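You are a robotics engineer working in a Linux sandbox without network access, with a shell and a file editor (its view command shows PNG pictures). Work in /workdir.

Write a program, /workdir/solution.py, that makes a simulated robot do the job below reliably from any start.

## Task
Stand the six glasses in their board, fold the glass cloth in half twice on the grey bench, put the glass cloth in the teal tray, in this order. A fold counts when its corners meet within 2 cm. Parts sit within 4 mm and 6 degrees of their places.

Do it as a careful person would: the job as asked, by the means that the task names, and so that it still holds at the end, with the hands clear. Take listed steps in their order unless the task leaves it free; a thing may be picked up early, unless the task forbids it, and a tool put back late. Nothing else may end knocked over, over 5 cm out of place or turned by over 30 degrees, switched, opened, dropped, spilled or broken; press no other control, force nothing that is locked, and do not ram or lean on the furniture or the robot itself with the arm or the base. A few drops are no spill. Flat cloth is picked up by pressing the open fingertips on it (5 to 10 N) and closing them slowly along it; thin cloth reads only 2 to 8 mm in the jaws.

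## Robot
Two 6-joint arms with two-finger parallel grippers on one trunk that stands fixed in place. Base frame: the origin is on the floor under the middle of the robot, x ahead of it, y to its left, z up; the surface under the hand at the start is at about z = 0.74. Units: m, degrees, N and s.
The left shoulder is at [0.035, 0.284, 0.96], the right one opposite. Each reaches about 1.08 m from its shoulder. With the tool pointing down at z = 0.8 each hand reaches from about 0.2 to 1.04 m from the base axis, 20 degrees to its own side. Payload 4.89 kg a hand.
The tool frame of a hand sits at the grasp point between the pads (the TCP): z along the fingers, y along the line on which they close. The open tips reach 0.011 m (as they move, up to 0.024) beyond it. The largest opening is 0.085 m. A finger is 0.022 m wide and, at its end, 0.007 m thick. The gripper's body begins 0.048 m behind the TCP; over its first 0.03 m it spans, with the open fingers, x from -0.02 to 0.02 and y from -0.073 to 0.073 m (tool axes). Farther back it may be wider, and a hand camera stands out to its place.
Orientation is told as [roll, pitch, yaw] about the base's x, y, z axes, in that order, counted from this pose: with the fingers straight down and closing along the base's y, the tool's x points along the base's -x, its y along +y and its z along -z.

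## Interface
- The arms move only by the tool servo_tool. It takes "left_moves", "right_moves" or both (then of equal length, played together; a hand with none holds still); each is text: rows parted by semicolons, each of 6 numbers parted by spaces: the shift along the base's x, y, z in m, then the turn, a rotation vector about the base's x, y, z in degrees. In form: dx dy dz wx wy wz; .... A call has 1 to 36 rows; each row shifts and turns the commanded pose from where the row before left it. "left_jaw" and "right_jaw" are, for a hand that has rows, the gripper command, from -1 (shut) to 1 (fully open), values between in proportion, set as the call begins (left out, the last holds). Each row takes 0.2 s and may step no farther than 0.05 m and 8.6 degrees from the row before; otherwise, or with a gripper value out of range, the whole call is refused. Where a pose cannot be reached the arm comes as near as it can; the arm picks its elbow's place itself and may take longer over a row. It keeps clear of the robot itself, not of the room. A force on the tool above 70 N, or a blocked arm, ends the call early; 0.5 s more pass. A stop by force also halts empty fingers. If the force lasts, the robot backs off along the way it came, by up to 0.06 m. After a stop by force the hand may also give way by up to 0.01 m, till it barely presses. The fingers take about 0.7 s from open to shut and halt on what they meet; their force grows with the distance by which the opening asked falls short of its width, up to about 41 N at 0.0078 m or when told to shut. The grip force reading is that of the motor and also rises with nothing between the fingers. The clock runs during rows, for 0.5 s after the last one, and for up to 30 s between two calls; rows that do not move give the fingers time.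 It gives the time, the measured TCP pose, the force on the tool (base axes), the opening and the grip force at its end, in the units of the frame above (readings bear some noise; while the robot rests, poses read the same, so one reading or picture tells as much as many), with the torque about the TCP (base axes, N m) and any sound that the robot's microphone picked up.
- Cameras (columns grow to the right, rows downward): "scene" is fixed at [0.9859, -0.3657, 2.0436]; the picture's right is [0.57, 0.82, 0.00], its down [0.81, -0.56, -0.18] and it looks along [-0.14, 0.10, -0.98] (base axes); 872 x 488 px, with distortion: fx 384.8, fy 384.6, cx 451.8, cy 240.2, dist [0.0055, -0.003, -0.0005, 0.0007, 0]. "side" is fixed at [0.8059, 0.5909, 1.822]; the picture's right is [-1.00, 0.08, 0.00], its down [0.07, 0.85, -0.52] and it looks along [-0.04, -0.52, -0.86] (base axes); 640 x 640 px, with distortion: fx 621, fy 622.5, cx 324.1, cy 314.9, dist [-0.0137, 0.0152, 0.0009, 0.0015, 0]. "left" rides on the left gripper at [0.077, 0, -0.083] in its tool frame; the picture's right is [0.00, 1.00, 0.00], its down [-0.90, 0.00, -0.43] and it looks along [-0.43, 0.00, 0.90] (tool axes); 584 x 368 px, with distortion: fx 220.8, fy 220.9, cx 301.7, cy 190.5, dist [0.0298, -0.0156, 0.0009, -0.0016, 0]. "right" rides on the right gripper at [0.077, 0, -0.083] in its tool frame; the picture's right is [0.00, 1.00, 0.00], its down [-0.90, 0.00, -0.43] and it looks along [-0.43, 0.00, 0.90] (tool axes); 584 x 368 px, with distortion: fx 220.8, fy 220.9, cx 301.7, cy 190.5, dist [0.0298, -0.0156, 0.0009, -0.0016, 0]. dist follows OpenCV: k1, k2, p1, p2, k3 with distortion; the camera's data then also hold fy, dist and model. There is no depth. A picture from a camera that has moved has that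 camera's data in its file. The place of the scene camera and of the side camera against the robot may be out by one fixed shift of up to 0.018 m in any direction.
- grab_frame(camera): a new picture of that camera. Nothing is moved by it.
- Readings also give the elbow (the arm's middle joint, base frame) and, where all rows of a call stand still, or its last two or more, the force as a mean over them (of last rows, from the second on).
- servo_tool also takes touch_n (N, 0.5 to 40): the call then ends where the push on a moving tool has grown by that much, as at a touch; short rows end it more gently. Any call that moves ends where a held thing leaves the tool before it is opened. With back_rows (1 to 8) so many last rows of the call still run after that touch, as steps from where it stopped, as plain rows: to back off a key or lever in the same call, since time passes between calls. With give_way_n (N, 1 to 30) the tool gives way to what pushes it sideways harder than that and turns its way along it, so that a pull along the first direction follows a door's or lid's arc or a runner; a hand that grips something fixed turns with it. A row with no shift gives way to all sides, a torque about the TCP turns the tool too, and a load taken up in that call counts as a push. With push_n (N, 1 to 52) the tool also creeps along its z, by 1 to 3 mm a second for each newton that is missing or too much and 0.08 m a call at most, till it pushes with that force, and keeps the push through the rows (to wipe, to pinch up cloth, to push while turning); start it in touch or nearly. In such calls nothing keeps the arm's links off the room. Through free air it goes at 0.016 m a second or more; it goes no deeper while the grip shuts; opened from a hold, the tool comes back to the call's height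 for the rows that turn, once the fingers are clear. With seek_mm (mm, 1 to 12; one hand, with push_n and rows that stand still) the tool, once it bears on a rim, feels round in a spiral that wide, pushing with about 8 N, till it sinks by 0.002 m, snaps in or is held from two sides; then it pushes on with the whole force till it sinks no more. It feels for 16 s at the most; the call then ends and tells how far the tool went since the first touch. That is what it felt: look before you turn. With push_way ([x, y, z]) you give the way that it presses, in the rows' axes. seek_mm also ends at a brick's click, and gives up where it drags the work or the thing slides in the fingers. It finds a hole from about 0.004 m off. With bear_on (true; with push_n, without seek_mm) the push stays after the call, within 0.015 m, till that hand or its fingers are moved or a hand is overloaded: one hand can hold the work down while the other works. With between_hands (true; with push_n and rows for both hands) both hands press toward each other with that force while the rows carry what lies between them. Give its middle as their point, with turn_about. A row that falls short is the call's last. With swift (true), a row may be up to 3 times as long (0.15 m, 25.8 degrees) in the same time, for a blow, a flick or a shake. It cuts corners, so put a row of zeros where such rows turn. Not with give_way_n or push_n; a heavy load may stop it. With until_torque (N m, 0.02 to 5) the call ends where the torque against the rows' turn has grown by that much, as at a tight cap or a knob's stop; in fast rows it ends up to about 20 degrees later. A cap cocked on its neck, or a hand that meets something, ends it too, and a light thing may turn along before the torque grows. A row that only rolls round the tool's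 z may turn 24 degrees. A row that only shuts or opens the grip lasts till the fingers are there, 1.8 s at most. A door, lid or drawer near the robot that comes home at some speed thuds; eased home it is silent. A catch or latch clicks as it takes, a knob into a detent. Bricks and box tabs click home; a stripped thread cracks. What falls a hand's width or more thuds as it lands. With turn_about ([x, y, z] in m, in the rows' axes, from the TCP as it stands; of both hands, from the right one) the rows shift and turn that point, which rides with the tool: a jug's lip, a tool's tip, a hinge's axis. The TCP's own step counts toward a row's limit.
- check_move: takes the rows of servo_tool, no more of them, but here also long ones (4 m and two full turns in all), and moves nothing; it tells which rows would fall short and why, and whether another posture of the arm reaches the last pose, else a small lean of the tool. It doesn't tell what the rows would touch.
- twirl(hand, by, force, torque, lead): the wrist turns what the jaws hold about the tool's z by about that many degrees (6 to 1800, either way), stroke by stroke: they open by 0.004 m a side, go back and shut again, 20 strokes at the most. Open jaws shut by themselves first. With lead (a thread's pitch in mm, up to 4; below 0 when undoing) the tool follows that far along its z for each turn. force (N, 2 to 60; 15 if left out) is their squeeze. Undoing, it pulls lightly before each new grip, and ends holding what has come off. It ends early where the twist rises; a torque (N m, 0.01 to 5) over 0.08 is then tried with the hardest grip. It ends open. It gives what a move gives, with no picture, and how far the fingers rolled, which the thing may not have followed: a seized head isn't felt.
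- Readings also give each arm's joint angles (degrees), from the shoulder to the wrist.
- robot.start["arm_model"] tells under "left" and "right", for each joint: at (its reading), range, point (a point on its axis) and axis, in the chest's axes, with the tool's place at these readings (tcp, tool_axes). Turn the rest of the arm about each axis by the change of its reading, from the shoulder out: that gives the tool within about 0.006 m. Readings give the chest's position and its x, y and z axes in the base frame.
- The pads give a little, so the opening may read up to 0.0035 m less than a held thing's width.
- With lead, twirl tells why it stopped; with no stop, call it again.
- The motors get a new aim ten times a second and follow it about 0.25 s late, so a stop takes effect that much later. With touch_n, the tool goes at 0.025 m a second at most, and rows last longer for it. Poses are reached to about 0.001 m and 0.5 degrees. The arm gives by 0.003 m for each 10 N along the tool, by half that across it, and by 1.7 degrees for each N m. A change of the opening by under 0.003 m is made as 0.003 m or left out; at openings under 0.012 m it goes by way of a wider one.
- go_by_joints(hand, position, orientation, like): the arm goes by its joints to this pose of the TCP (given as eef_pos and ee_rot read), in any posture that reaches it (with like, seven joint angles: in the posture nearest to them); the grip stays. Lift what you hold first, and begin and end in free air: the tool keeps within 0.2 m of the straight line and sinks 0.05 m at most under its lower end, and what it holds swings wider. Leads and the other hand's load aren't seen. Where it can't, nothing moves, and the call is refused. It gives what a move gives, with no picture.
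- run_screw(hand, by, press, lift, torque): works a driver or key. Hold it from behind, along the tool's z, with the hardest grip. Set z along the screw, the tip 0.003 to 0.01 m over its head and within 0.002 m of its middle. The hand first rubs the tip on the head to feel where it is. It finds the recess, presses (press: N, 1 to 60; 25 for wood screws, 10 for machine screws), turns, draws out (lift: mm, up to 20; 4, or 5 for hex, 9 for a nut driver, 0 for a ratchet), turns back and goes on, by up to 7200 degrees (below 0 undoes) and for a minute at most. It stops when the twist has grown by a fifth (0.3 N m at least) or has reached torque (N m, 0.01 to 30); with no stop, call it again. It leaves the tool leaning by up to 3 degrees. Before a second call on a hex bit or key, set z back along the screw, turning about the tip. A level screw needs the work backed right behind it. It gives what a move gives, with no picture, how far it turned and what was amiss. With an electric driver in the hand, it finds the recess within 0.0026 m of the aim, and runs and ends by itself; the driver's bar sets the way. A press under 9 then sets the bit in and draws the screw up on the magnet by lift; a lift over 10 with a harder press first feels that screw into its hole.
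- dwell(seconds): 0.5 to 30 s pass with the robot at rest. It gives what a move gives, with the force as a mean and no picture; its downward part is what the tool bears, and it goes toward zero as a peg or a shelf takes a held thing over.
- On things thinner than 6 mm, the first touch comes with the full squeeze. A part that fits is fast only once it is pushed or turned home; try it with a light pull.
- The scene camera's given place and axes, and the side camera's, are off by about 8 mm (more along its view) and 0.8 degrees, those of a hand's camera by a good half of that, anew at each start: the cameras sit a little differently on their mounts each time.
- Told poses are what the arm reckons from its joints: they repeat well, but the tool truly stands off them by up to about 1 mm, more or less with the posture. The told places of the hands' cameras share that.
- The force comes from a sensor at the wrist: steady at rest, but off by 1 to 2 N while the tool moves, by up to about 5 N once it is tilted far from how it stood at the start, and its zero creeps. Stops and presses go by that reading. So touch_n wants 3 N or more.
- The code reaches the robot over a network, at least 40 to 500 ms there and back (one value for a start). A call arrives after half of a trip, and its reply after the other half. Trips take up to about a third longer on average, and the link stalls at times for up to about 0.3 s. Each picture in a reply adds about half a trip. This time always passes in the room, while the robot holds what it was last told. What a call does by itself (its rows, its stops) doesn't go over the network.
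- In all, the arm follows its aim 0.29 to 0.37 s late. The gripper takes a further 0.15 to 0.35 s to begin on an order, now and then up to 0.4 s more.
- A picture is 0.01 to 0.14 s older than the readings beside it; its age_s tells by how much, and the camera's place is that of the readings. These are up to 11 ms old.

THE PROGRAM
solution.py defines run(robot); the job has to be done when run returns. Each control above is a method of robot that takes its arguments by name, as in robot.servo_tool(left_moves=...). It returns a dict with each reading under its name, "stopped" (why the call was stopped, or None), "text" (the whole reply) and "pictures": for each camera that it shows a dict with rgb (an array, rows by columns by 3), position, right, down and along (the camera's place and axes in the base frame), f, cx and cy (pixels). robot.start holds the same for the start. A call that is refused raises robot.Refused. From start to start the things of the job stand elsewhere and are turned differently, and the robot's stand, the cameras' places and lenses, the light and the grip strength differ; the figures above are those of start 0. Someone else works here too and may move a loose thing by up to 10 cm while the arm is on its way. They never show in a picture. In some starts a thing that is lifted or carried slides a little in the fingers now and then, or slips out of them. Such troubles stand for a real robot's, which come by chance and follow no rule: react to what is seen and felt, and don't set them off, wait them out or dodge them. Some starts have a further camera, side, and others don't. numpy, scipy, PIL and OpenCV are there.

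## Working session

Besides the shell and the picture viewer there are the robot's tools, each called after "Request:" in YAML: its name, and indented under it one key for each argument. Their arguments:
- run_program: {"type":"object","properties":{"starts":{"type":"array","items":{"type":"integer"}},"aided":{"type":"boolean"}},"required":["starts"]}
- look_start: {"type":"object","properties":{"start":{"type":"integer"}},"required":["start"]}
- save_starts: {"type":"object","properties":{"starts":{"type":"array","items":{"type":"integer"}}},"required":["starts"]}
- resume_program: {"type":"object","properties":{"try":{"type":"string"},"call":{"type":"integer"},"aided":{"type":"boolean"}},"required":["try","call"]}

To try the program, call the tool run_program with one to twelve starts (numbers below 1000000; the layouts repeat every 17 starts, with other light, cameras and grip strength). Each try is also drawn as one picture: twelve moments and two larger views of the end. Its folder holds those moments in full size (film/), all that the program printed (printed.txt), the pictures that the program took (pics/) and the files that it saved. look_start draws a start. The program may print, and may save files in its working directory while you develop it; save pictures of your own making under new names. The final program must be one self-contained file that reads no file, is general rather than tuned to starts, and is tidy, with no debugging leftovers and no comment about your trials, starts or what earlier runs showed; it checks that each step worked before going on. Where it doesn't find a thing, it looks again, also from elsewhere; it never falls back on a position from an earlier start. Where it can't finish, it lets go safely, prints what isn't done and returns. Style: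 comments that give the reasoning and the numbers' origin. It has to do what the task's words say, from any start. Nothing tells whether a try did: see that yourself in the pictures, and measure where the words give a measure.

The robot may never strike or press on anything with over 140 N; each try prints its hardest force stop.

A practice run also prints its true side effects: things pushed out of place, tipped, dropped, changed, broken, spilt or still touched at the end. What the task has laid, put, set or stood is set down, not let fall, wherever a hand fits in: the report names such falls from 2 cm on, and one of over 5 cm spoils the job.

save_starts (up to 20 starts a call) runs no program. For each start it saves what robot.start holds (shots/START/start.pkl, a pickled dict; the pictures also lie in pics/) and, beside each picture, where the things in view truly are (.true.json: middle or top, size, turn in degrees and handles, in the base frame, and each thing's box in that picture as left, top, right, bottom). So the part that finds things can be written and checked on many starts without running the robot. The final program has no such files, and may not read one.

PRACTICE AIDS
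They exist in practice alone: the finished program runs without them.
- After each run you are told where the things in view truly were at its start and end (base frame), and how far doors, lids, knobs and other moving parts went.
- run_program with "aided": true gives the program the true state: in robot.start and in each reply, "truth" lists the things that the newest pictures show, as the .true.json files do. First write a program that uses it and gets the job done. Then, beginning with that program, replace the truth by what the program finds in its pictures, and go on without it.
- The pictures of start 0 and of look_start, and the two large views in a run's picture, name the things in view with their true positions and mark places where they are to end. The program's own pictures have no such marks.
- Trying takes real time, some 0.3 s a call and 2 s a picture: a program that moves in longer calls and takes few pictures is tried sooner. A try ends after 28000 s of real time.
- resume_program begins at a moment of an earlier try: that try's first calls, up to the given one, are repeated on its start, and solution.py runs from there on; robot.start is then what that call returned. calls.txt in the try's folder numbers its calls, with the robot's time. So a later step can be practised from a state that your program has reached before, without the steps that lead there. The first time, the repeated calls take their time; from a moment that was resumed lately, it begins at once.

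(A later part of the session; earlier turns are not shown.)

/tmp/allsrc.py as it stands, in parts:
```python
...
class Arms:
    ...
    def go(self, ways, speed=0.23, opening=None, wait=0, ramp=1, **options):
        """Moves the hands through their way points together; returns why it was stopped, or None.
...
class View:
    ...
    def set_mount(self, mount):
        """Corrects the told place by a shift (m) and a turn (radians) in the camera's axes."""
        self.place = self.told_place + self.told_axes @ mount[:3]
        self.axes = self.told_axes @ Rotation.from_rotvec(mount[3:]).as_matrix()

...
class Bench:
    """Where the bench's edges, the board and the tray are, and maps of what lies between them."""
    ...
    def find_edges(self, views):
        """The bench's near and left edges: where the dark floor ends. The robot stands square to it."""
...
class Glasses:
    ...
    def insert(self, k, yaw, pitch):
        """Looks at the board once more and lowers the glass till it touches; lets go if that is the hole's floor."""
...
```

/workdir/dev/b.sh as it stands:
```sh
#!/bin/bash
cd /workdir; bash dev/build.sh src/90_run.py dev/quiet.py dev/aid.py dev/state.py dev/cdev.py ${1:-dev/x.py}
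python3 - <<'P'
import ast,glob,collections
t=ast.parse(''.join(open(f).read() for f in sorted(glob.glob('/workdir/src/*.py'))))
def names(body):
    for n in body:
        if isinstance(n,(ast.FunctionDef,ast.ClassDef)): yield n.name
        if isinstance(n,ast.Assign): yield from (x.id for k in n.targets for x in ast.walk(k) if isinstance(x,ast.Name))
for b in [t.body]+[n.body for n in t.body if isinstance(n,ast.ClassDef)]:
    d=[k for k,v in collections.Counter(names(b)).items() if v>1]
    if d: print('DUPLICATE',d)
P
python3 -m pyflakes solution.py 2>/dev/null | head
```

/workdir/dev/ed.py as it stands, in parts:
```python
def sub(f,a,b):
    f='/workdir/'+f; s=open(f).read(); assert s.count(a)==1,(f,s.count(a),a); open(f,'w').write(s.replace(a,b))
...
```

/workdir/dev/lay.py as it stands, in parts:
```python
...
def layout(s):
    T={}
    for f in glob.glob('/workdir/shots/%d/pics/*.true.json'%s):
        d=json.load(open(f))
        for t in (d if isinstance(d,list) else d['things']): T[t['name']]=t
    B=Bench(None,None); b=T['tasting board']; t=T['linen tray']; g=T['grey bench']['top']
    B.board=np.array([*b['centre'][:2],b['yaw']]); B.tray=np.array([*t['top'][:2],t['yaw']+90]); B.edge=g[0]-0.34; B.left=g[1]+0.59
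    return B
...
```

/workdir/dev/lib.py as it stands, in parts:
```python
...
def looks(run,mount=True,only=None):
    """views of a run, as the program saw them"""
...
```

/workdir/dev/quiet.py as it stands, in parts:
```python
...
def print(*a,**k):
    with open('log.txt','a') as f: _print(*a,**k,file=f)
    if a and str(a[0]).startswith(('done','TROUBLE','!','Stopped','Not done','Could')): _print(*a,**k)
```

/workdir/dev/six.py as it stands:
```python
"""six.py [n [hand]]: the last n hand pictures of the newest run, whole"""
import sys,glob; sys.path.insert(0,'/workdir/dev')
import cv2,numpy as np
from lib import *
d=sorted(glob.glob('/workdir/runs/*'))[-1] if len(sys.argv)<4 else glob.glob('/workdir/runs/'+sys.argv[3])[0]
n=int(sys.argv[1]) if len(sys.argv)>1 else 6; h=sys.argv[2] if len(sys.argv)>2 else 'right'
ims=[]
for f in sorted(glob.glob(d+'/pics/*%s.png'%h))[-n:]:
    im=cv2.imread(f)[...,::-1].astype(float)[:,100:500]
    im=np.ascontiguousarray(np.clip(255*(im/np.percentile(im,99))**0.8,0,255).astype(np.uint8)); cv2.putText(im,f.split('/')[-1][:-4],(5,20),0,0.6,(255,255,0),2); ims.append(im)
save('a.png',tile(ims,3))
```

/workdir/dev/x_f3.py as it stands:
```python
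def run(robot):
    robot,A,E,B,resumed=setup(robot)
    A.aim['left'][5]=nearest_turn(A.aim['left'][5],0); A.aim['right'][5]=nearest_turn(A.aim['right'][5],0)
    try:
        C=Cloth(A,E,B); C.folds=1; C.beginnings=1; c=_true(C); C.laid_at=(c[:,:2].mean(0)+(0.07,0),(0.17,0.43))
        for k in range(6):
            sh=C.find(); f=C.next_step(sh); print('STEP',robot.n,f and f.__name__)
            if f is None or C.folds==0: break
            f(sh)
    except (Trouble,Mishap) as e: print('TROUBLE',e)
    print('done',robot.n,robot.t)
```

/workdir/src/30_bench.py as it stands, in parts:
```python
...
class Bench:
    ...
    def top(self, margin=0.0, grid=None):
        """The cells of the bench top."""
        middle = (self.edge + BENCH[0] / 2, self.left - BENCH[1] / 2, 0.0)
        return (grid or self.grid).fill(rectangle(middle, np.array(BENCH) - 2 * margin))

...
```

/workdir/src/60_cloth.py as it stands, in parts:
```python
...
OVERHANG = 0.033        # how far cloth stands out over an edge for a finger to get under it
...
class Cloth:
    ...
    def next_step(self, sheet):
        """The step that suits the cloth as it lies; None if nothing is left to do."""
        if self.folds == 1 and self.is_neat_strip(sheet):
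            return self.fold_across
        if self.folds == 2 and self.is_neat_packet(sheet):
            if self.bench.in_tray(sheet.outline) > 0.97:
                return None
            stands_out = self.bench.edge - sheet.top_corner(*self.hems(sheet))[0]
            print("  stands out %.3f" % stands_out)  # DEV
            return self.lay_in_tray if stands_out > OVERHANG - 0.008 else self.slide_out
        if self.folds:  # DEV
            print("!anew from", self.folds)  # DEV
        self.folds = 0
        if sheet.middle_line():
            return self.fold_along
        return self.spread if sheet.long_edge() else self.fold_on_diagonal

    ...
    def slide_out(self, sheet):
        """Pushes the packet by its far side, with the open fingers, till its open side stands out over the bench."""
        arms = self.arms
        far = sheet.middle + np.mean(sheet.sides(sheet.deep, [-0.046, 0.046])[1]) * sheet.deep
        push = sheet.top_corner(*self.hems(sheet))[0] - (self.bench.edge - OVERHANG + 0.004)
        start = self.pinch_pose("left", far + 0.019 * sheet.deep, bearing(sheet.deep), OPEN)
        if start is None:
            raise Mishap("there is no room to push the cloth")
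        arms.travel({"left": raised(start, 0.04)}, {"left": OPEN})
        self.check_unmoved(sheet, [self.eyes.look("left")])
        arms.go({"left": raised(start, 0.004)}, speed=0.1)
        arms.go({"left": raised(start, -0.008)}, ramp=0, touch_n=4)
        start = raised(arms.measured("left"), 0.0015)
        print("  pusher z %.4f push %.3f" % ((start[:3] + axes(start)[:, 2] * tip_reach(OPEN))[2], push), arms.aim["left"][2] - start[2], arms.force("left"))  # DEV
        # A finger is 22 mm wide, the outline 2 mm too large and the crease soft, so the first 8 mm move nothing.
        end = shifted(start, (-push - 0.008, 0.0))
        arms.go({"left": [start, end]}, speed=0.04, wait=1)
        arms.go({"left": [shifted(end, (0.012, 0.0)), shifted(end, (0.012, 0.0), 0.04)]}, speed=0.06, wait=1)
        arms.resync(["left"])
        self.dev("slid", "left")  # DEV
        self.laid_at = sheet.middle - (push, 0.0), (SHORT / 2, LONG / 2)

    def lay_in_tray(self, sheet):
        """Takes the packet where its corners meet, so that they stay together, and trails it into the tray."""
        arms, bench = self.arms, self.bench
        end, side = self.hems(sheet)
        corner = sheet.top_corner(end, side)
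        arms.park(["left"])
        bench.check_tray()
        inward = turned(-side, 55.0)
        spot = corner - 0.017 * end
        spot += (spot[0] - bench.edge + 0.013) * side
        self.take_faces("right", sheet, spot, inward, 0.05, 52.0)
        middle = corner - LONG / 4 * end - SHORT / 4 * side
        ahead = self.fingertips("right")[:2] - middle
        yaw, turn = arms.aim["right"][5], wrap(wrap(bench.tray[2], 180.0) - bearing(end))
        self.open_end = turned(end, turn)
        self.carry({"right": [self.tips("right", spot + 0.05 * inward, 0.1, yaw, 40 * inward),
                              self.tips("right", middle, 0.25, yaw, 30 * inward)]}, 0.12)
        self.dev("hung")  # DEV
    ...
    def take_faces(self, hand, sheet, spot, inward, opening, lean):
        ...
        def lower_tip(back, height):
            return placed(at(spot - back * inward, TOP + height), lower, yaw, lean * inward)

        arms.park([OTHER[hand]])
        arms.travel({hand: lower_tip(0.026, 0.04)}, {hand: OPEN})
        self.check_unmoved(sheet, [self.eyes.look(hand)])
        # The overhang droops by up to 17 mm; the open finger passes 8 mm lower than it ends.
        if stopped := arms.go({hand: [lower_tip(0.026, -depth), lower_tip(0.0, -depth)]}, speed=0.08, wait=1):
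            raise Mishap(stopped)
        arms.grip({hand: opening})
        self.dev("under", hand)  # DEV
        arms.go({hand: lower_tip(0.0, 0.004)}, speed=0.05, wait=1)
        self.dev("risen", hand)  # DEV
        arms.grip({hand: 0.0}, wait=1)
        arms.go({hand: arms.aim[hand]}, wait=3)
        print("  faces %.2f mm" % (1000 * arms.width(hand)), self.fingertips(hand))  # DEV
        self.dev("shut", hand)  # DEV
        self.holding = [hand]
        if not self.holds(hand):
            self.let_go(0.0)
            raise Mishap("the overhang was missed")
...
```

View /workdir/pics/a.png

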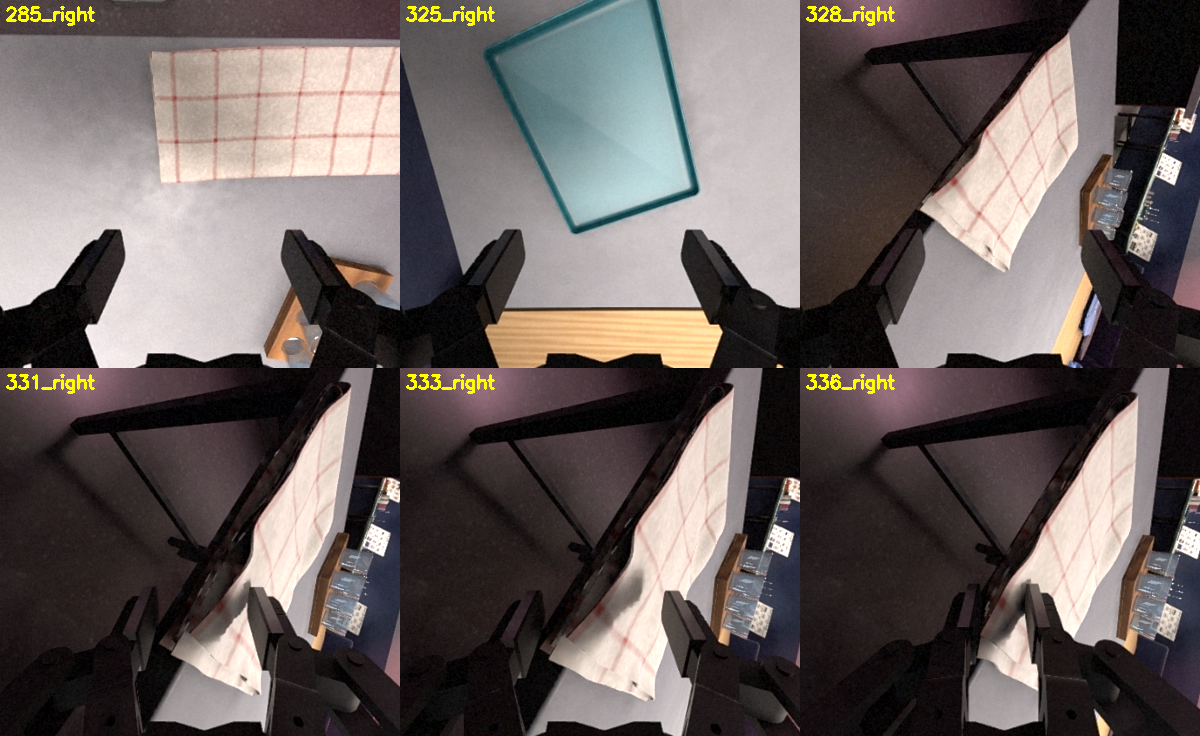

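```bash
cd /workdir && python3 - <<'P'
import sys; sys.path.insert(0,'dev')
from ed import *
f='src/60_cloth.py'
sub(f,'''bench.edge + 0.013) * side''','''bench.edge + 0.017) * side''')
sub(f,'''stands_out > OVERHANG - 0.008 else''','''stands_out > OVERHANG - 0.007 else''')
sub(f,'''(self.bench.edge - OVERHANG + 0.004)''','''(self.bench.edge - OVERHANG + 0.002)''')
sub(f,'''        arms.go({hand: lower_tip(0.0, 0.004)}, speed=0.05, wait=1)
''','''        if arms.go({hand: lower_tip(0.0, 0.004)}, speed=0.05, wait=1, touch_n=6):
            print("!hooked")  # DEV
            # The finger has caught under the bench's top.
            arms.go({hand: [lower_tip(0.009, -depth), lower_tip(0.009, 0.004), lower_tip(0.0, 0.004)]}, speed=0.05, wait=1)
''')
P
grep -n "edge" dev/state.py dev/cdev.py | head; grep -n "edge" src/30_bench.py | head -20; bash dev/b.sh dev/x_f3.py
```

```text
dev/state.py:1:STATE={'064_start88': {'mount': {'left': [0.0005999894251435796, 0.0008253751275405741, -0.002201661177164191, 0.005443622491688961, -0.004317475552819461, 0.010648581864011198], 'right': [-0.001010440925984504, 0.0033161677229682626, -0.006657360518779457, -0.0013279851984083096, 0.003178744742068416, -0.009670623673990485]}, 'grey': {'left': [1.0073919296264648, 0.9888201951980591, 1.0051443576812744], 'right': [1.0321569442749023, 0.9811217784881592, 0.9891143441200256]}, 'board': [0.916, 0.388, 165.0], 'tray': [0.8525, -0.3697, 21.0858], 'edge': 0.54, 'left': 0.5399999999999999}, '064_start101': {'mount': {'left': [-0.0002951244346577639, -0.001488217979619653, 0.005188785171519347, 0.007195518983545546, -0.006983337508744049, 0.011785813435429268], 'right': [-0.0017359849140802235, 0.005264063703338215, -0.017260142211727968, 0.005006637281040742, 0.0053128802225736755, 0.015282234710982188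]}, 'grey': {'left': [1.0198681354522705, 0.9820341467857361, 0.999086320400238], 'right': [0.9978271722793579, 0.9834622144699097, 1.0199198722839355]}, 'board': [0.9, 0.047, 78.0], 'tray': [0.7243, -0.4835, 0.086], 'edge': 0.54, 'left': 0.43999999999999995}, '064_start89': {'mount': {'left': [-0.0018857222229746872, 6.1034764264206336e-05, 0.004033277682521987, -0.006163816937459665, 0.007016520257770733, 0.0044506317152689994], 'right': [-0.0024155962467916846, -0.0003333109469615993, -0.01155269867622992, -0.008100032566424522, 0.0043677969610031436, 0.005418130179200532]}, 'grey': {'left': [1.0074138641357422, 1.000775694847107, 0.992620587348938], 'right': [1.0092694759368896, 0.9992015361785889, 0.9931566119194031]}, 'board': [0.838, 0.305, -98.0], 'tray': [0.8117, -0.4417, 17.5412], 'edge': 0.54, 'left': 0.5399999999999999}, '064_start93': {'mount': {'left': [0.0035844964085182344, 0.001052283692248108, -0.00644098223961824, 0.00027640252316125854, -0.0008272758090139251, -0.003406179337413694], 'right': [-0.0014907136893676277, 0.0029002004547273672, 0.0010417858726449879, 0.0004351315540941265, 0.0009006814017028236, -0.0022223736093824513]}, 'grey': {'left': [0.974044144153595, 0.9994872808456421, 1.0279043912887573], 'right': [1.0589916706085205, 0.9923806190490723, 0.9519579410552979]}, 'board': [1.088, 0.204, 81.0], 'tray': [0.8179, -0.3445, -1.2037], 'edge': 0.5900000000000001, 'left': 0.5399999999999999}, '053_start75': {'mount': {'left': [-0.0011944778058311472, 0.0007126022885780995, 0.008701411327086817, -0.016291579657629306, 0.007239867635644319, -0.005527426781421264], 'right': [-0.0032649203800847394, 0.005991452274656448, -0.0004274453720899721, 0.0020604125851998974, 0.0063153798412929184, 0.006980955495412219]}, 'grey': {'left': [1.0305227041244507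, 0.9952396154403687, 0.9743488430976868], 'right': [1.027529239654541, 0.9997507333755493, 0.9733971357345581]}, 'board': [0.876, 0.242, 19.0], 'tray': [0.7562, -0.402, -10.8896], 'edge': 0.44, 'left': 0.59}}
dev/cdev.py:23:    if robot.t<1: B.survey(); print(B.edge,B.left,robot.t); return robot,A,E,B,False
dev/cdev.py:27:    B.board,B.tray,B.edge,B.left=np.array(s['board']),np.array(s['tray']),s['edge'],s['left']
50:    """Where the bench's edges, the board and the tray are, and maps of what lies between them."""
55:        self.edge = self.left = self.board = self.tray = None
62:            if self.find_edges(views) and self.find_board(views) and self.find_tray(views):
70:        self.find_edges(views)
106:    def find_edges(self, views):
107:        """The bench's near and left edges: where the dark floor ends. The robot stands square to it."""
121:        self.edge = strongest(0, 1, x, np.abs(y) < 0.4) or self.edge
122:        if self.edge is not None:
123:            self.left = strongest(1, -1, y, (x > self.edge + 0.05) & (x < self.edge + 0.45)) or self.left
124:        return self.edge is not None and self.left is not None
128:        middle = (self.edge + BENCH[0] / 2, self.left - BENCH[1] / 2, 0.0)
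196:            # Cloth may hang a little over the near edge; the floor that is seen there is mostly dim.
197:            before = self.top(-0.05, grid) & (grid.xy[..., 0] < self.edge + 0.004)
```

Request:
resume_program:
  try: "064_start88"
  call: 242
  aided: true

```text
start 88: the program ran to its end; ended at 631 s after 90 calls; force stops 0; side effects: none; picture: runs/071_start88/film.png
truly, at the start (base frame, m): tasting board middle [0.916, 0.388, 0.75], turned 165.0 degrees; tasting glass middle [0.629, 0.261, 0.77], turned -47.0 degrees; tasting glass middle [0.908, 0.244, 0.77], turned 74.0 degrees; tasting glass middle [0.832, 0.11, 0.77], turned -156.0 degrees; tasting glass middle [0.706, 0.118, 0.77], turned -37.0 degrees; tasting glass middle [0.707, 0.328, 0.77], turned 107.0 degrees; tasting glass middle [0.69, 0.443, 0.77], turned 165.0 degrees; glass cloth middle [0.832, -0.083, 0.76], its own corners [[0.799, 0.018, 0.756], [0.896, -0.015, 0.742], [0.862, -0.078, 0.783], [0.759, -0.196, 0.742]], 27% lying open; grey bench top [0.88, -0.05, 0.74], turned -90.0 degrees; linen tray top [0.854, -0.368, 0.744], turned -69.0 degrees; teal tray middle [0.854, -0.368, 0.752], turned -69.0 degrees
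truly, at the end (base frame, m): tasting board middle [0.916, 0.388, 0.75], turned 165.0 degrees; tasting glass middle [0.863, 0.436, 0.776], turned -47.0 degrees; tasting glass middle [0.986, 0.404, 0.776], turned 74.0 degrees; tasting glass middle [0.909, 0.358, 0.776], turned -156.0 degrees; tasting glass middle [0.847, 0.373, 0.776], turned -37.0 degrees; tasting glass middle [0.97, 0.341, 0.776], turned 107.0 degrees; tasting glass middle [0.924, 0.419, 0.776], turned 165.0 degrees; glass cloth middle [0.85, -0.364, 0.748], its own corners [[0.972, -0.392, 0.745], [0.971, -0.395, 0.748], [0.972, -0.389, 0.749], [0.961, -0.397, 0.75]], 26% lying open; grey bench top [0.88, -0.05, 0.74], turned -90.0 degrees; linen tray top [0.854, -0.368, 0.744], turned -69.0 degrees; teal tray middle [0.854, -0.368, 0.752], turned -69.0 degrees
!hooked
!hooked
done 90 630.7
```

```bash
cd /workdir && d=$(ls -d runs/* | tail -1); cat $d/log.txt | cut -c1-200 | grep -v "oversize\|stray" | tail -22; python3 dev/six.py 6
```

```text
[53 t=566 real=187] slid x[ 6 -3  0 -3] y[-3  1 -3  6] z[-10   1   3   7] 3D 21 2D 13 at [0.516 0.14  0.738] open 0.25 top 0.757 
[56 t=569 real=191] found x[ 6 -3  0 -3] y[-3  1 -3  6] z[-10   1   3   7] 3D 21 2D 13 at [0.516 0.14  0.738] open 0.25 top 0.757 
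  packet [0.516 0.142] beyond [0.002 0.   ] off None
  stands out 0.024
STEP 56 slide_out
  pusher z 0.7417 push 0.007 -0.0017999999999999128 [0.  0.5 1. ]
[63 t=579 real=204] slid x[ 7 -3  0 -3] y[-4  0 -4  6] z[-10   0   3   6] 3D 21 2D 14 at [0.513 0.14  0.737] open 0.25 top 0.756 
[66 t=582 real=207] found x[ 7 -3  0 -3] y[-4  0 -4  6] z[-10   0   3   6] 3D 21 2D 14 at [0.513 0.14  0.737] open 0.25 top 0.756 
  packet [0.513 0.142] beyond [0.001 0.   ] off None
  stands out 0.027
STEP 66 lay_in_tray
  tray [ 0.      0.0001 -0.0057] 0.9936708860759493
  moved? gone 0.0 come 39.6 cm2
[75 t=600 real=224] under x[ 7 -3  0 -3] y[-4  0 -4  6] z[-10   0   3   6] 3D 21 2D 14 at [0.513 0.14  0.737] open 0.25 top 0.756 
!hooked
[78 t=604 real=232] risen x[ 2 -2  0 -2] y[-2  2 -4  3] z[-2 -1  2  0] 3D 8 2D 7 at [0.514 0.145 0.76 ] open 0.25 top 0.762 
  faces 4.40 mm [0.5335 0.174  0.7614]
[81 t=607 real=242] shut x[ 2 -3  2  0] y[ 1  1 -4  1] z[-3  0  3  1] 3D 8 2D 7 at [0.524 0.157 0.777] open 0.25 top 0.78 
[83 t=612 real=260] hung x[ 1 -3  2  0] y[ 0  1 -3  2] z[-3  0  3  0] 3D 7 2D 6 at [0.582 0.239 1.012] open 0.1 top 1.015 
[87 t=626 real=320] laid x[ 1  0  1 -2] y[ 2 -2  4 -3] z[-2  1  4 -2] 3D 10 2D 8 at [ 0.932 -0.387  0.788] open 0.25 top 0.792 
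[90 t=631 real=330] free x[ 3  2  3 -8] y[ 1 -2  4 -4] z[-3  0  1  2] 3D 14 2D 14 at [ 0.969 -0.393  0.748] open 0.26 top 0.76 
done 90 630.7
```

View /workdir/pics/a.png

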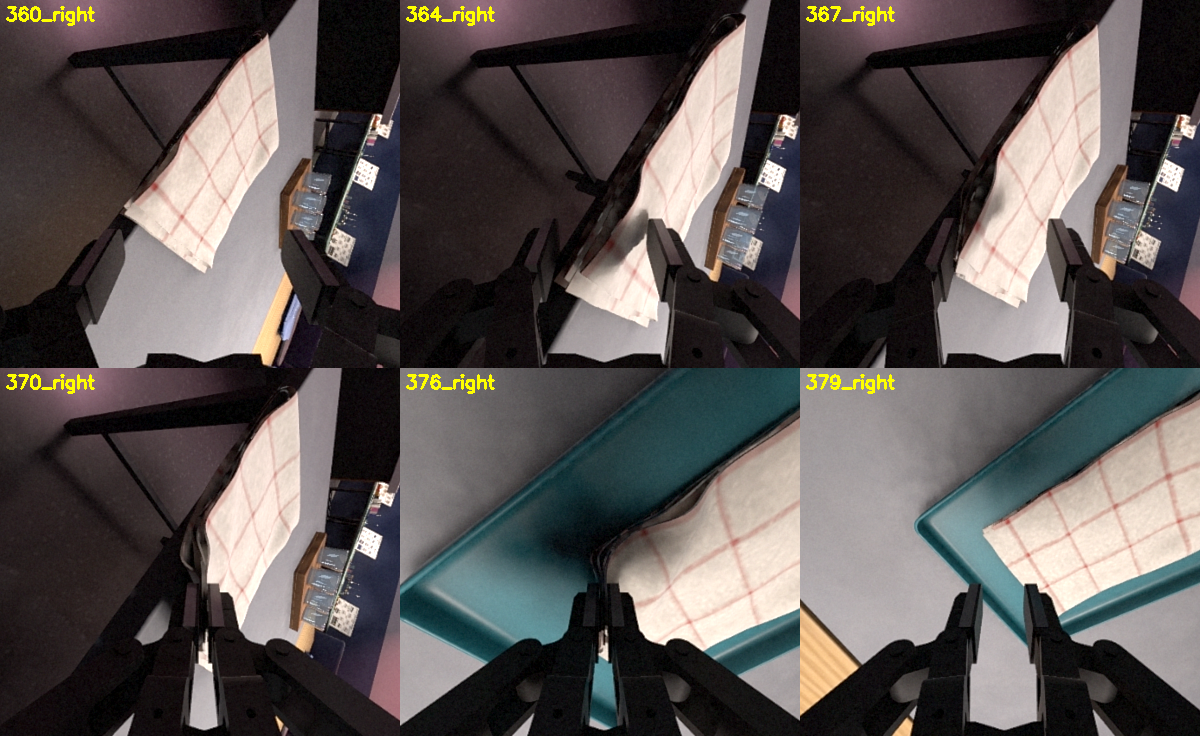

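```bash
cd /workdir && d=$(ls -d runs/* | tail -1); cat $d/log.txt | cut -c1-170 | grep -v "oversize\|stray" | sed -n 4,36p; sed -n '290,302p;364,369p' $d/calls.txt | cut -c1-260; cat dev/quiet.py
```

```text
  moved? gone 0.0 come 15.3 cm2
[13 t=505 real=31] under gaps [-1  4  3]@[0.547 0.136] [1 2 1]@[0.548 0.568] open 0.5 top 0.752 
!hooked
[16 t=509 real=44] risen gaps [-1  4  3]@[0.547 0.136] [2 2 2]@[0.55  0.569] open 0.5 top 0.764 
  faces 2.40 mm [0.6003 0.5324 0.7567]
[19 t=512 real=62] shut gaps [-1  4  3]@[0.547 0.136] [-2  4  9]@[0.556 0.562] open 0.49 top 0.779 
[21 t=519 real=102] over x[-1 -2  1  4] y[-9 -4 -3 15] z[-20 -17  12  26] 3D 52 2D 25 at [0.548 0.144 0.761] open 0.26 top 0.787 
[26 t=528 real=122] found x[ 1 -1  2  0] y[-4  1 -3  7] z[-5 -1  0  5] 3D 15 2D 11 at [0.546 0.139 0.746] open 0.26 top 0.766 
  packet [0.5478 0.141 ] beyond [0.003 0.   ] off [0.0049 0.0007]
  stands out -0.008
STEP 26 slide_out
  pusher z 0.7415 push 0.039 -0.0017699999999999383 [-0.2  0.5  0.9]
[33 t=538 real=143] slid x[ 1 -2  1 -1] y[-4  0 -3  6] z[-6  0  1  5] 3D 15 2D 10 at [0.52  0.139 0.744] open 0.26 top 0.757 
[36 t=542 real=148] found x[ 1 -2  1 -1] y[-4  0 -3  6] z[-6  0  1  5] 3D 15 2D 10 at [0.52  0.139 0.744] open 0.26 top 0.757 
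  packet [0.5199 0.1418] beyond [0.003 0.   ] off None
  stands out 0.020
STEP 36 slide_out
  pusher z 0.7418 push 0.011 -0.0017699999999999383 [0.2 0.9 0.9]
[43 t=552 real=164] slid x[ 2 -2  1 -2] y[-4  1 -4  6] z[-7  0  2  6] 3D 17 2D 11 at [0.518 0.14  0.742] open 0.25 top 0.757 
[46 t=556 real=169] found x[ 2 -2  1 -2] y[-4  1 -4  6] z[-7  0  2  6] 3D 17 2D 11 at [0.518 0.14  0.742] open 0.25 top 0.757 
  packet [0.5182 0.142 ] beyond [0.002 0.   ] off None
  stands out 0.022
STEP 46 slide_out
  pusher z 0.7416 push 0.009 -0.0017399999999999638 [-0.3  1.1  0.8]
[53 t=566 real=187] slid x[ 6 -3  0 -3] y[-3  1 -3  6] z[-10   1   3   7] 3D 21 2D 13 at [0.516 0.14  0.738] open 0.25 top 0.757 
[56 t=569 real=191] found x[ 6 -3  0 -3] y[-3  1 -3  6] z[-10   1   3   7] 3D 21 2D 13 at [0.516 0.14  0.738] open 0.25 top 0.757 
  packet [0.516 0.142] beyond [0.002 0.   ] off None
  stands out 0.024
STEP 56 slide_out
  pusher z 0.7417 push 0.007 -0.0017999999999999128 [0.  0.5 1. ]
[63 t=579 real=204] slid x[ 7 -3  0 -3] y[-4  0 -4  6] z[-10   0   3   6] 3D 21 2D 14 at [0.513 0.14  0.737] open 0.25 top 0.756 
[66 t=582 real=207] found x[ 7 -3  0 -3] y[-4  0 -4  6] z[-10   0   3   6] 3D 21 2D 14 at [0.513 0.14  0.737] open 0.25 top 0.756 
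  packet [0.513 0.142] beyond [0.001 0.   ] off None
290 558.2 s grab_frame
291 559.9 s servo_tool
292 561.4 s servo_tool
293 563.2 s servo_tool
294 565.5 s servo_tool
295 565.7 s grab_frame
296 567.0 s servo_tool
297 568.9 s servo_tool
298 569.1 s grab_frame
299 571.2 s servo_tool
300 571.4 s grab_frame
301 573.0 s servo_tool
302 574.4 s servo_tool

_print=print
def print(*a,**k):
    with open('log.txt','a') as f: _print(*a,**k,file=f)
    if a and str(a[0]).startswith(('done','TROUBLE','!','Stopped','Not done','Could')): _print(*a,**k)
```

```bash
cd /workdir && grep -n "STOP\|stopped" dev/aid.py | cut -c1-250; grep -n "touch_n" src/*.py | cut -c1-170; grep -rhi "no touch\|without.*touch\|touch" runs/0[0-3]*/printed.txt runs/0[0-3]*/log.txt 2>/dev/null | cut -c1-220 | sed 's/[0-9.]\+/N/g' | sort | uniq -c | sort -rn | head -12
```

```text
16:            if o.get('stopped') and 'as much as was asked' not in o['stopped']: print('   [%d t=%.1f]'%(s.n,s.t),'STOP',o['stopped'][:90])
src/40_glasses.py:252:        if not self.arms.go({self.hand: grasp}, ramp=0, touch_n=5):
src/40_glasses.py:265:            self.arms.go({self.hand: raised(self.arms.aim[self.hand], -0.12)}, ramp=0, touch_n=4)
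src/40_glasses.py:293:        touched = arms.go({hand: raised(seated, -0.006)}, ramp=0, touch_n=4)
src/40_glasses.py:407:        if not arms.go({hand: raised(inside, -0.035)}, ramp=0, touch_n=5):
src/60_cloth.py:244:        arms.go({"left": raised(start, -0.008)}, ramp=0, touch_n=4)
src/60_cloth.py:431:        arms.go(poses, ramp=0, touch_n=6)
src/60_cloth.py:463:        if arms.go({hand: lower_tip(0.0, 0.004)}, speed=0.05, wait=1, touch_n=6):
```

```bash
cd /workdir && cat dev/cdev.py; cat dev/x.py; sed -n 50,130p src/30_bench.py; for d in runs/064_*; do head -3 $d/log.txt | cut -c1-150 | grep -i "edge\|0\.[45]" | head -1; done
```

```text
def spread_of(C): return 1000*max(norm(C[i]-C[j]) for i in range(4) for j in range(i))
def _dev(self,tag,cam='scene',line=None,centre=None):
    r=self.arms.robot
    if tag not in ('found','partly','line','centre'): r.grab_frame(camera=cam)
    c=r.T['glass cloth']; C=np.array(c['own_corners']); extra={k:v for k,v in c.items() if k not in('name','centre','corners','own_corners','lies_open','top_z','box')}
    if spread_of(C)<80:
        D=np.round((C-C.mean(0))*1000).astype(int); txt='x%s y%s z%s 3D %.0f 2D %.0f at %s'%(D[:,0],D[:,1],D[:,2],spread_of(C),spread_of(C[:,:2]),C.mean(0).round(3))
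    elif norm(C[0]-C[3])<0.05 or norm(C[0]-C[1])<0.05:
        k=[(0,3),(1,2)] if norm(C[0]-C[3])<0.05 else [(0,1),(3,2)]
        txt='gaps '+' '.join(str(np.round(1000*(C[a]-C[b])*np.sign(C[a,2]-C[b,2]+1e-9)).astype(int))+'@'+str(C[a,:2]) for a,b in k)
    else: txt=str(C.tolist())
    if line is not None:
        near=C[np.argsort(C[:,0])[:2],:2]; near=near[np.argsort(-near[:,1])]; a=unit(near[0]-near[1]); d=-across(a)
        txt='err across/along '+' '.join(str(np.round(1000*np.array([(p-n)@d-SHORT/2,abs((p-n)@a)-0.03]),1)) for p,n in zip(line,near))
    if centre is not None:
        k=np.argsort(C[:,1]); a=unit(C[k[2:],:2].mean(0)-C[k[:2],:2].mean(0)); txt='err along %.1f across %.1f'%(1000*(centre-C[:,:2].mean(0))@a,1000*(centre-C[:,:2].mean(0))@-across(a)-73.5)
    print('[%d t=%.0f real=%.0f] %s'%(r.n,r.t,time.time()-r.t0,tag),txt,'open',c['lies_open'],'top',c['top_z'],extra or '')
Cloth.dev=_dev
def setup(robot):
    """survey, or the state of the run that is resumed"""
    robot=Spy(robot); A=Arms(robot); E=Eyes(A); B=Bench(A,E)
    if robot.t<1: B.survey(); print(B.edge,B.left,robot.t); return robot,A,E,B,False
    robot.grab_frame(camera='scene'); t=robot.T['linen tray']['top']
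    s=min(STATE.values(),key=lambda s:norm(np.array(s['tray'][:2])-t[:2]))
    E.mount={h:np.array(m) for h,m in s['mount'].items()}; E.grey={h:np.array(m,np.float32) for h,m in s['grey'].items()}
    B.board,B.tray,B.edge,B.left=np.array(s['board']),np.array(s['tray']),s['edge'],s['left']
    return robot,A,E,B,True
def _true(self,cam='scene'):
    r=self.arms.robot; r.grab_frame(camera=cam); return np.array(r.T['glass cloth']['own_corners'])
def _before(self,poses): self._c0=np.array(self.arms.robot.T['glass cloth']['own_corners'])
def _after(self,poses,opening,on_line):
    A=self.arms; txt=''
    if on_line: c=_true(self)
    for h,p in poses.items():
        txt+=' %s %.1f mm %.1f N'%(h,1000*A.width(h),A.force(h)[2])
        if on_line:
            n=across(heading(p[5])); o=(c[:,:2]-A.measured(h)[:2])@n; m=(c-self._c0)[:,:2]@n
            k=np.argsort(np.linalg.norm(c[:,:2]-p[:2],axis=1))[:2] if opening<0.044 else np.arange(4)
            k=sorted(k,key=lambda i:(o[i]>0,c[i,2]))
            txt+=' true %s moved %s'%(np.round(1000*o[k]).astype(int),np.round(1000*m[k]).astype(int))
    print('  pinch w%.0f'%(1000*opening)+txt)
def _close(self):
    r=self.arms.robot; C=np.array(r.T['glass cloth']['own_corners']); self.eyes.look_at('right',C.mean(0),0.17,None); print('  close',r.n)
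Cloth.dev_before,Cloth.dev_after,Cloth.dev_close=_before,_after,_close
_find=Cloth.find
def _bounded(self):
    r=self.arms.robot; self.t0=getattr(self,'t0',r.t); s=_find(self)
    if r.t-self.t0>BOUND+150*self.folds: raise Trouble('out of dev time')
    return s
Cloth.find=_bounded
BOUND=600
_sa=Glasses.stand_all
def _sa2(self): _sa(self); print('GLASSES',self.arms.robot.n)
Glasses.stand_all=_sa2
_run=run
def run(robot):
    r=Spy(robot); _run(r); print('done',r.n,r.t)
    """Where the bench's edges, the board and the tray are, and maps of what lies between them."""

    def __init__(self, arms, eyes):
        self.arms, self.eyes = arms, eyes
        self.grid = Grid((0.25, -0.85), (1.35, 0.8), 0.004)
        self.edge = self.left = self.board = self.tray = None

    def survey(self):
        """The first look round: finds the furniture, then how each camera truly sits on its mount."""
        views = []
        for aside in (0.28, 0.18, 0.38):
            views += self.overview(HANDS, aside)
            if self.find_edges(views) and self.find_board(views) and self.find_tray(views):
                break
        else:
            raise Trouble("the bench, the board and the tray were not all found")
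        self.arms.park(["left"])
        self.tray = self.calibrate("right", views, self.tray, TRAY, teal, 0.3)
        self.arms.park(["right"])
        self.board = self.calibrate("left", views, self.board, BOARD, wooden, 0.2)
        self.find_edges(views)

    def overview(self, hands, aside=0.28):
        """Pictures from 0.45 m up, each hand over its own half of the bench, near and far."""
        views = []
        for x in (0.57, 0.9):
            self.arms.travel({h: self.eyes.viewpoint(h, (x, aside * SIDE[h], TOP), 0.45, 0.0, (12.0, 0.0))
                              for h in hands}, {h: OPEN for h in hands})
            views += [self.eyes.look(h) for h in hands]
        return views

    def calibrate(self, hand, overviews, place, size, tint_of, distance):
        """Fits a camera's mount and a box's place together, to views of the box from all round."""
        views = [view for view in overviews if view.hand == hand]

        def body(numbers):
            self.eyes.mount[hand] = numbers[3:]
            for view in views:
                view.set_mount(numbers[3:])
            return box_vertices(numbers[:3], size)

        for _ in range(2):
            for farther, yaw in ((1.0, 80.0), (1.5, 10.0), (1.1, -40.0), (1.0, -110.0)):
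                views.append(self.eyes.look_at(hand, at(place, TOP + size[2]), distance * farther, yaw))
            # The description gives a hand's camera 4 to 5 mm and about half a degree of error.
            numbers, share = fit_outline(views, body, np.r_[place, np.zeros(6)],
                                         [0.02, 0.02, 8.0] + [0.004] * 3 + [0.008] * 3, tint_of, 0.2, (16, 8, 4, 3))
            print("calibrated", hand, numbers, share)  # DEV
            if share > 0.7:
                return numbers[:3]
            views = self.overview([hand])
            place = self.find_rectangle(views, tint_of, size)
            if place is None:
                break
        raise Trouble("the %s camera could not be calibrated" % hand)

    def find_edges(self, views):
        """The bench's near and left edges: where the dark floor ends. The robot stands square to it."""
        light, seen = self.grid.mosaic(views, lambda v: v.light, TOP, lambda v: v.unhidden)
        x, y = self.grid.xy[:, 0, 0], self.grid.xy[0, :, 1]
        seen = ndimage.minimum_filter(seen, 7)

        def strongest(axis, sign, ticks, strip):
            slope = np.where(seen, sign * ndimage.gaussian_filter(light, 1.0, order=(1 - axis, axis)), 0.0)
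            profile = np.median(np.compress(strip, slope, 1 - axis), 1 - axis) * (ticks > 0.3) * (ticks < 0.75)
            k = int(np.argmax(profile))
            if profile[k] < 0.015:
                return None
            # The light top bleeds into the dark floor by about 7 mm.
            return float(np.average(ticks[k - 2:k + 3], weights=np.maximum(profile[k - 2:k + 3], 0.0))) + 0.007 * sign

        self.edge = strongest(0, 1, x, np.abs(y) < 0.4) or self.edge
        if self.edge is not None:
            self.left = strongest(1, -1, y, (x > self.edge + 0.05) & (x < self.edge + 0.45)) or self.left
        return self.edge is not None and self.left is not None

    def top(self, margin=0.0, grid=None):
        """The cells of the bench top."""
        middle = (self.edge + BENCH[0] / 2, self.left - BENCH[1] / 2, 0.0)
        return (grid or self.grid).fill(rectangle(middle, np.array(BENCH) - 2 * margin))

rectangle 0.51
calibrated right [ 0.7243 -0.4835  0.086  -0.0017  0.0053 -0.0173  0.005   0.0053  0.0153] 0.89
calibrated right [ 0.7436 -0.4696  1.4573  0.0021  0.0008 -0.0029 -0.0031  0.0085  0.0029] 0.8653610771113831
calibrated right [ 0.8117 -0.4417 17.5412 -0.0024 -0.0003 -0.0116 -0.0081  0.0044  0.0054] 0.9044585987261147
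calibrated right [ 0.8125 -0.4442 -2.6049  0.0009 -0.0005 -0.0057 -0.0046  0.0185 -0.0071] 0.9001097694840834
calibrated right [  0.6516  -0.4139 -13.2571  -0.0034   0.0015  -0.0057  -0.0029   0.0001  -0.0023] 0.9217289719626168
calibrated right [ 0.7995 -0.5027 22.7407 -0.0006  0.0006 -0.009   0.0043  0.0074  0.0018] 0.8622448979591837
calibrated right [  0.7734  -0.4026 -11.4913  -0.001    0.0056  -0.0119  -0.0059   0.009   -0.0031] 0.937984496124031
calibrated right [ 0.8044 -0.4744 -2.6181 -0.0019  0.0049 -0.015  -0.0079  0.0206 -0.0046] 0.8996499416569428
```

```bash
cd /workdir && grep -n "\.edge\|\.left\b\|BENCH\|edge +\|edge -\|OVERHANG" src/*.py | cut -c1-190; sed -n 180,206p src/30_bench.py; python3 - <<'P'
import json,glob
t=json.load(open(sorted(glob.glob('/workdir/shots/*/pics/*scene.true.json'))[0]))
for x in (t if isinstance(t,list) else t.get('things',t.values())):
    if 'bench' in str(x): print(str(x)[:400])
P
cat dev/t_top.py | head -20; cat dev/lay.py | head -20; sed -n 1,34p dev/lib.py
```

```text
src/10_core.py:21:BENCH = (0.68, 1.18)
src/30_bench.py:55:        self.edge = self.left = self.board = self.tray = None
src/30_bench.py:121:        self.edge = strongest(0, 1, x, np.abs(y) < 0.4) or self.edge
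src/30_bench.py:122:        if self.edge is not None:
src/30_bench.py:123:            self.left = strongest(1, -1, y, (x > self.edge + 0.05) & (x < self.edge + 0.45)) or self.left
src/30_bench.py:124:        return self.edge is not None and self.left is not None
src/30_bench.py:128:        middle = (self.edge + BENCH[0] / 2, self.left - BENCH[1] / 2, 0.0)
src/30_bench.py:129:        return (grid or self.grid).fill(rectangle(middle, np.array(BENCH) - 2 * margin))
src/30_bench.py:197:            before = self.top(-0.05, grid) & (grid.xy[..., 0] < self.edge + 0.004)
src/60_cloth.py:17:OVERHANG = 0.033        # how far cloth stands out over an edge for a finger to get under it
src/60_cloth.py:67:            stands_out = self.bench.edge - sheet.top_corner(*self.hems(sheet))[0]
src/60_cloth.py:69:            return self.lay_in_tray if stands_out > OVERHANG - 0.007 else self.slide_out
src/60_cloth.py:84:        print("  strip", right, left, "%.3f overhang %.3f" % (norm(left - right), left[1] - self.bench.left))  # DEV
src/60_cloth.py:87:                and abs(left[1] - self.bench.left - OVERHANG) < 0.014 and abs(bearing(sheet.deep)) < 8
src/60_cloth.py:158:        arms, edge = self.arms, self.bench.edge
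src/60_cloth.py:160:        end = np.array([edge + 0.41, rectangle(self.bench.tray, TRAY)[:, 1].max() + 0.01])
src/60_cloth.py:161:        start = np.array([edge - 0.05, end[1] + 0.27])
src/60_cloth.py:209:                     ys=[self.bench.left + OVERHANG - LONG / 2], slants=[0])
src/60_cloth.py:217:        spot += (spot[1] - self.bench.left - 0.008) * inward
src/60_cloth.py:237:        push = sheet.top_corner(*self.hems(sheet))[0] - (self.bench.edge - OVERHANG + 0.002)
src/60_cloth.py:264:        spot += (spot[0] - bench.edge + 0.017) * side
src/60_cloth.py:280:        run_up = (goal[0] - bench.edge + 0.04) / way[0]
src/60_cloth.py:353:        middle, along = np.stack([bench.edge + depth, y], -1), np.stack([np.sin(slant), np.cos(slant)], -1)
src/60_cloth.py:501:            return {h: self.tips(h, (self.bench.edge + 0.12, SIDE[h] * span / 2 - 0.02), 0.33, yaws[h]) for h in HANDS}
src/60_cloth.py:524:        arms, edge, hands = self.arms, self.bench.edge, self.holding
src/60_cloth.py:534:        run_up = max(end[0] for end in ends.values()) - edge + 0.04
        spots = []
        # From straight above a glass scores only about 0.02; bare bench stays under 0.007.
        while score.max() > 0.009 and len(spots) < 12:
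            spots.append(self.grid.peak(score))
            score[np.linalg.norm(self.grid.xy - spots[-1], axis=2) < 0.045] = 0.0
        return spots

    def cloth_map(self, views, grid, z, overhang=True):
        """How much each cell looks like cloth (0 to 1), and which cells were seen."""
        def creamy(view):
            # Where the picture is burnt out the tint is lost; nothing but the cloth is that light.
            return np.maximum(np.clip(view.yellow / 0.115, 0.0, 1.0), (view.rgb.max(2) > 248) & (view.light > 1.2))

        likeness, seen = grid.mosaic(views, creamy, z)
        counts = on_top = self.top(0.002, grid)
        if overhang:
            # Cloth may hang a little over the near edge; the floor that is seen there is mostly dim.
            before = self.top(-0.05, grid) & (grid.xy[..., 0] < self.edge + 0.004)
            counts = on_top | (before & (grid.mosaic(views, lambda view: view.light, z)[0] > 0.7))
        return likeness * counts * ~grid.fill(rectangle(self.board, np.array(BOARD) + 0.03)), seen | ~on_top


def largest_patch(mask):
    labels, count = ndimage.label(mask)
    if not count:
        return mask
    return ndimage.binary_fill_holes(labels == 1 + np.argmax(np.bincount(labels.ravel())[1:]))
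{'name': 'grey bench', 'top': [0.83, -0.15, 0.74], 'size': [1.18, 0.68], 'yaw': -90.0}
import sys,re; sys.path.insert(0,'/workdir/dev')
from lib import *
import lay
for run in sys.argv[1:]:
  for d in sorted(glob.glob('/workdir/runs/'+run)):
    r=os.path.basename(d); s=int(r.split('start')[1]); L=lay.layout(s%17); B=Bench(None,None); B.board,B.tray,B.edge,B.left=L.board,L.tray,L.edge,L.left
    T=open(d+'/log.txt').read().split('\n'); last=None; seen=set()
    for a,b in zip(T,T[1:]):
        m=re.match(r'\[(\d+) .*?\] (\w+)',a)
        if not m: continue
        n,tag=int(m[1]),m[2]
        if tag=='found' and 'oversize' in b and last in('drawn','over'):
            op=float(re.search(r'open ([\d.]+)',a)[1]); k=2 if op>0.4 else 1
            if k==1 and last!='over': last=tag; continue
            V=looks(r,only=range(n-k+1,n+1)); C=np.array([t['own_corners'] for t in V[-1].j['truth'] if t['name']=='glass cloth'][0])
            S=Sheet(B,V,C[:,:2].mean(0)+(0.07,0.1*(k==1)),0.004 if k==2 else 0.009,False)
            c=S.top_corner(-S.along,-S.deep); dis=S.is_smooth(c,-S.along,-S.deep); dv=S.dev
            def rel(c): 
                Q=C[np.linalg.norm(C[:,:2]-c,axis=1)<0.13]; Q=Q[np.argsort(-Q[:,2])]; return ' '.join(str(np.round(1000*(q[:2]-c)).astype(int)) for q in Q)
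            txt='%s %d k%d %s dis %.2f %.2f'%(r[:3]+r[9:],n,k,rel(c),*dv)
import sys; sys.path.insert(0,'/workdir/dev')
from lib import *
import json,glob
def layout(s):
    T={}
    for f in glob.glob('/workdir/shots/%d/pics/*.true.json'%s):
        d=json.load(open(f))
        for t in (d if isinstance(d,list) else d['things']): T[t['name']]=t
    B=Bench(None,None); b=T['tasting board']; t=T['linen tray']; g=T['grey bench']['top']
    B.board=np.array([*b['centre'][:2],b['yaw']]); B.tray=np.array([*t['top'][:2],t['yaw']+90]); B.edge=g[0]-0.34; B.left=g[1]+0.59
    return B
if __name__=='__main__':
  ims=[]
  for s in range(17):
    B=layout(s); C=Cloth(None,None,B)
    print(s,'edge %.2f'%B.edge,'W',np.round(C.lane(0.261,0.28),3),'flat',np.round(C.lane(0.216,0.3),3),'tail',np.round(C.lane(0.1,0.33),3))
    R=C.room()>0; im=np.dstack([R*200]*3).astype(np.uint8)[35:240,10:400]; im=np.ascontiguousarray(im[::-1,::-1]); cv2.putText(im,str(s),(5,20),0,0.6,(0,255,255),2); ims.append(im)
  ims+=[ims[0]*0]*3
  cv2.imwrite('/workdir/pics/m.png',np.vstack([np.hstack(ims[i:i+4]) for i in range(0,20,4)]))
import glob,json,pickle,os,sys
_src=''.join(open(f).read() for f in sorted(glob.glob('/workdir/src/[0-8]*.py')))
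open('/tmp/allsrc.py','w').write(_src); exec(compile(_src,'/tmp/allsrc.py','exec'))
np.set_printoptions(precision=4,suppress=True,linewidth=160)
def loadpic(f):
    p=json.load(open(f[:-4]+'.json')); p['rgb']=cv2.imread(f)[...,::-1].copy(); return p
def looks(run,mount=True,only=None):
    """views of a run, as the program saw them"""
    d=glob.glob('/workdir/runs/'+run)[0]; out=[]
    F={h:[f for f in sorted(glob.glob(d+'/pics/*_%s.png'%h),key=lambda x:int(os.path.basename(x).split('_')[0])) if '/000_' not in f] for h in HANDS}
    J=[json.loads(l) for l in open(d+'/looks.jsonl')]
    for h in HANDS:
        P=np.array([json.load(open(f[:-4]+'.json'))['position'] for f in F[h]]); k=0
        for j in [j for j in J if j['hand']==h]:
            t=np.array(j['tool']); c=t[:3]+axes(t)@CAMERA
            while k<len(P)-1 and norm(P[k]-c)>0.014: k+=1
            j['file']=F[h][k]; k=min(k+1,len(P)-1)
    for j in J:
        if only is not None and j['n'] not in only: continue
        f=j['file']
        v=View(j['hand'],loadpic(f),np.array(j['tool']),j['opening'])
        if mount: v.set_mount(np.array(j['mount']))
        v.develop(np.array(j['grey'],np.float32)); v.j=j; v.file=f; v.n=j['n']; out.append(v)
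    return out
def truth(s):
    T={}; G=[]
    for c in ('scene','side','left','right'):
        for t in json.load(open(f'/workdir/shots/{s%17}/pics/000_{c}.true.json'))['things']:
            if t['name']=='tasting glass':
                if t['centre'] not in G: G.append(t['centre'])
            else: T[t['name']]=t
    T['glasses']=np.array(G); return T
def save(f,img): cv2.imwrite('/workdir/pics/'+f,np.clip(img,0,255).astype(np.uint8)[...,::-1] if img.ndim==3 else np.clip(img,0,255).astype(np.uint8))
def tile(ims,cols):
```

```bash
cd /workdir && grep -n "\.top(" src/*.py | cut -c1-200; python3 - <<'P'
import sys,glob,os; sys.path.insert(0,'/workdir/dev')
from lib import *
import lay
for d in sorted(glob.glob('/workdir/runs/064_*'))+sorted(glob.glob('/workdir/runs/063_*'))[:6]:
    r=os.path.basename(d); s=int(r.split('start')[1]); L=lay.layout(s%17)
    J=[json.loads(l) for l in open(d+'/looks.jsonl')]
    V=looks(r,only=[j['n'] for j in J[:4]])
    for v in V: v.set_mount(np.array([j for j in J if j['hand']==v.hand][-1]['mount']))
    B=Bench(None,None); B.find_edges(V); print(s,'%.1f %.1f'%(1000*(B.edge-L.edge),1000*(B.left-L.left)),end=' | ')
P
```

```text
src/30_bench.py:134:        evidence = np.where(self.top() & seen, evidence, -1.0)
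src/30_bench.py:178:        tint = self.grid.mosaic(views, bluish, TOP + 0.04)[0] * self.top(-0.01) * (self.grid.xy[..., 1] > self.tray[1])
src/30_bench.py:194:        counts = on_top = self.top(0.002, grid)
src/30_bench.py:197:            before = self.top(-0.05, grid) & (grid.xy[..., 0] < self.edge + 0.004)
src/40_glasses.py:180:                + 150 * np.clip(0.05 - grid.depth(self.bench.top()), 0, 1))
src/40_glasses.py:379:                                  grid.depth(self.bench.top()) + 0.01,
src/60_cloth.py:328:        seen &= self.bench.top(0.012, sheet.grid)
src/60_cloth.py:338:        return bench.grid.depth(bench.top() & ~bench.grid.fill(rectangle(bench.board, BOARD))
100 -2.1 2.6 | 101 -1.3 2.0 | 86 -2.3 1.1 | 88 -3.1 0.2 | 89 -1.5 1.7 | 90 -2.5 1.1 | 91 -1.9 1.0 | 93 -2.9 3.4 | 94 -1.3 2.3 | 96 -2.1 1.8 | 98 -2.2 2.0 | 99 -2.1 2.3 | 100 -0.5 3.1 | 101 -1.4 1.9 | 86 -2.3 1.1 | 88 -3.4 0.1 | 89 -1.6 1.8 | 90 -2.5 1.0 | 
```

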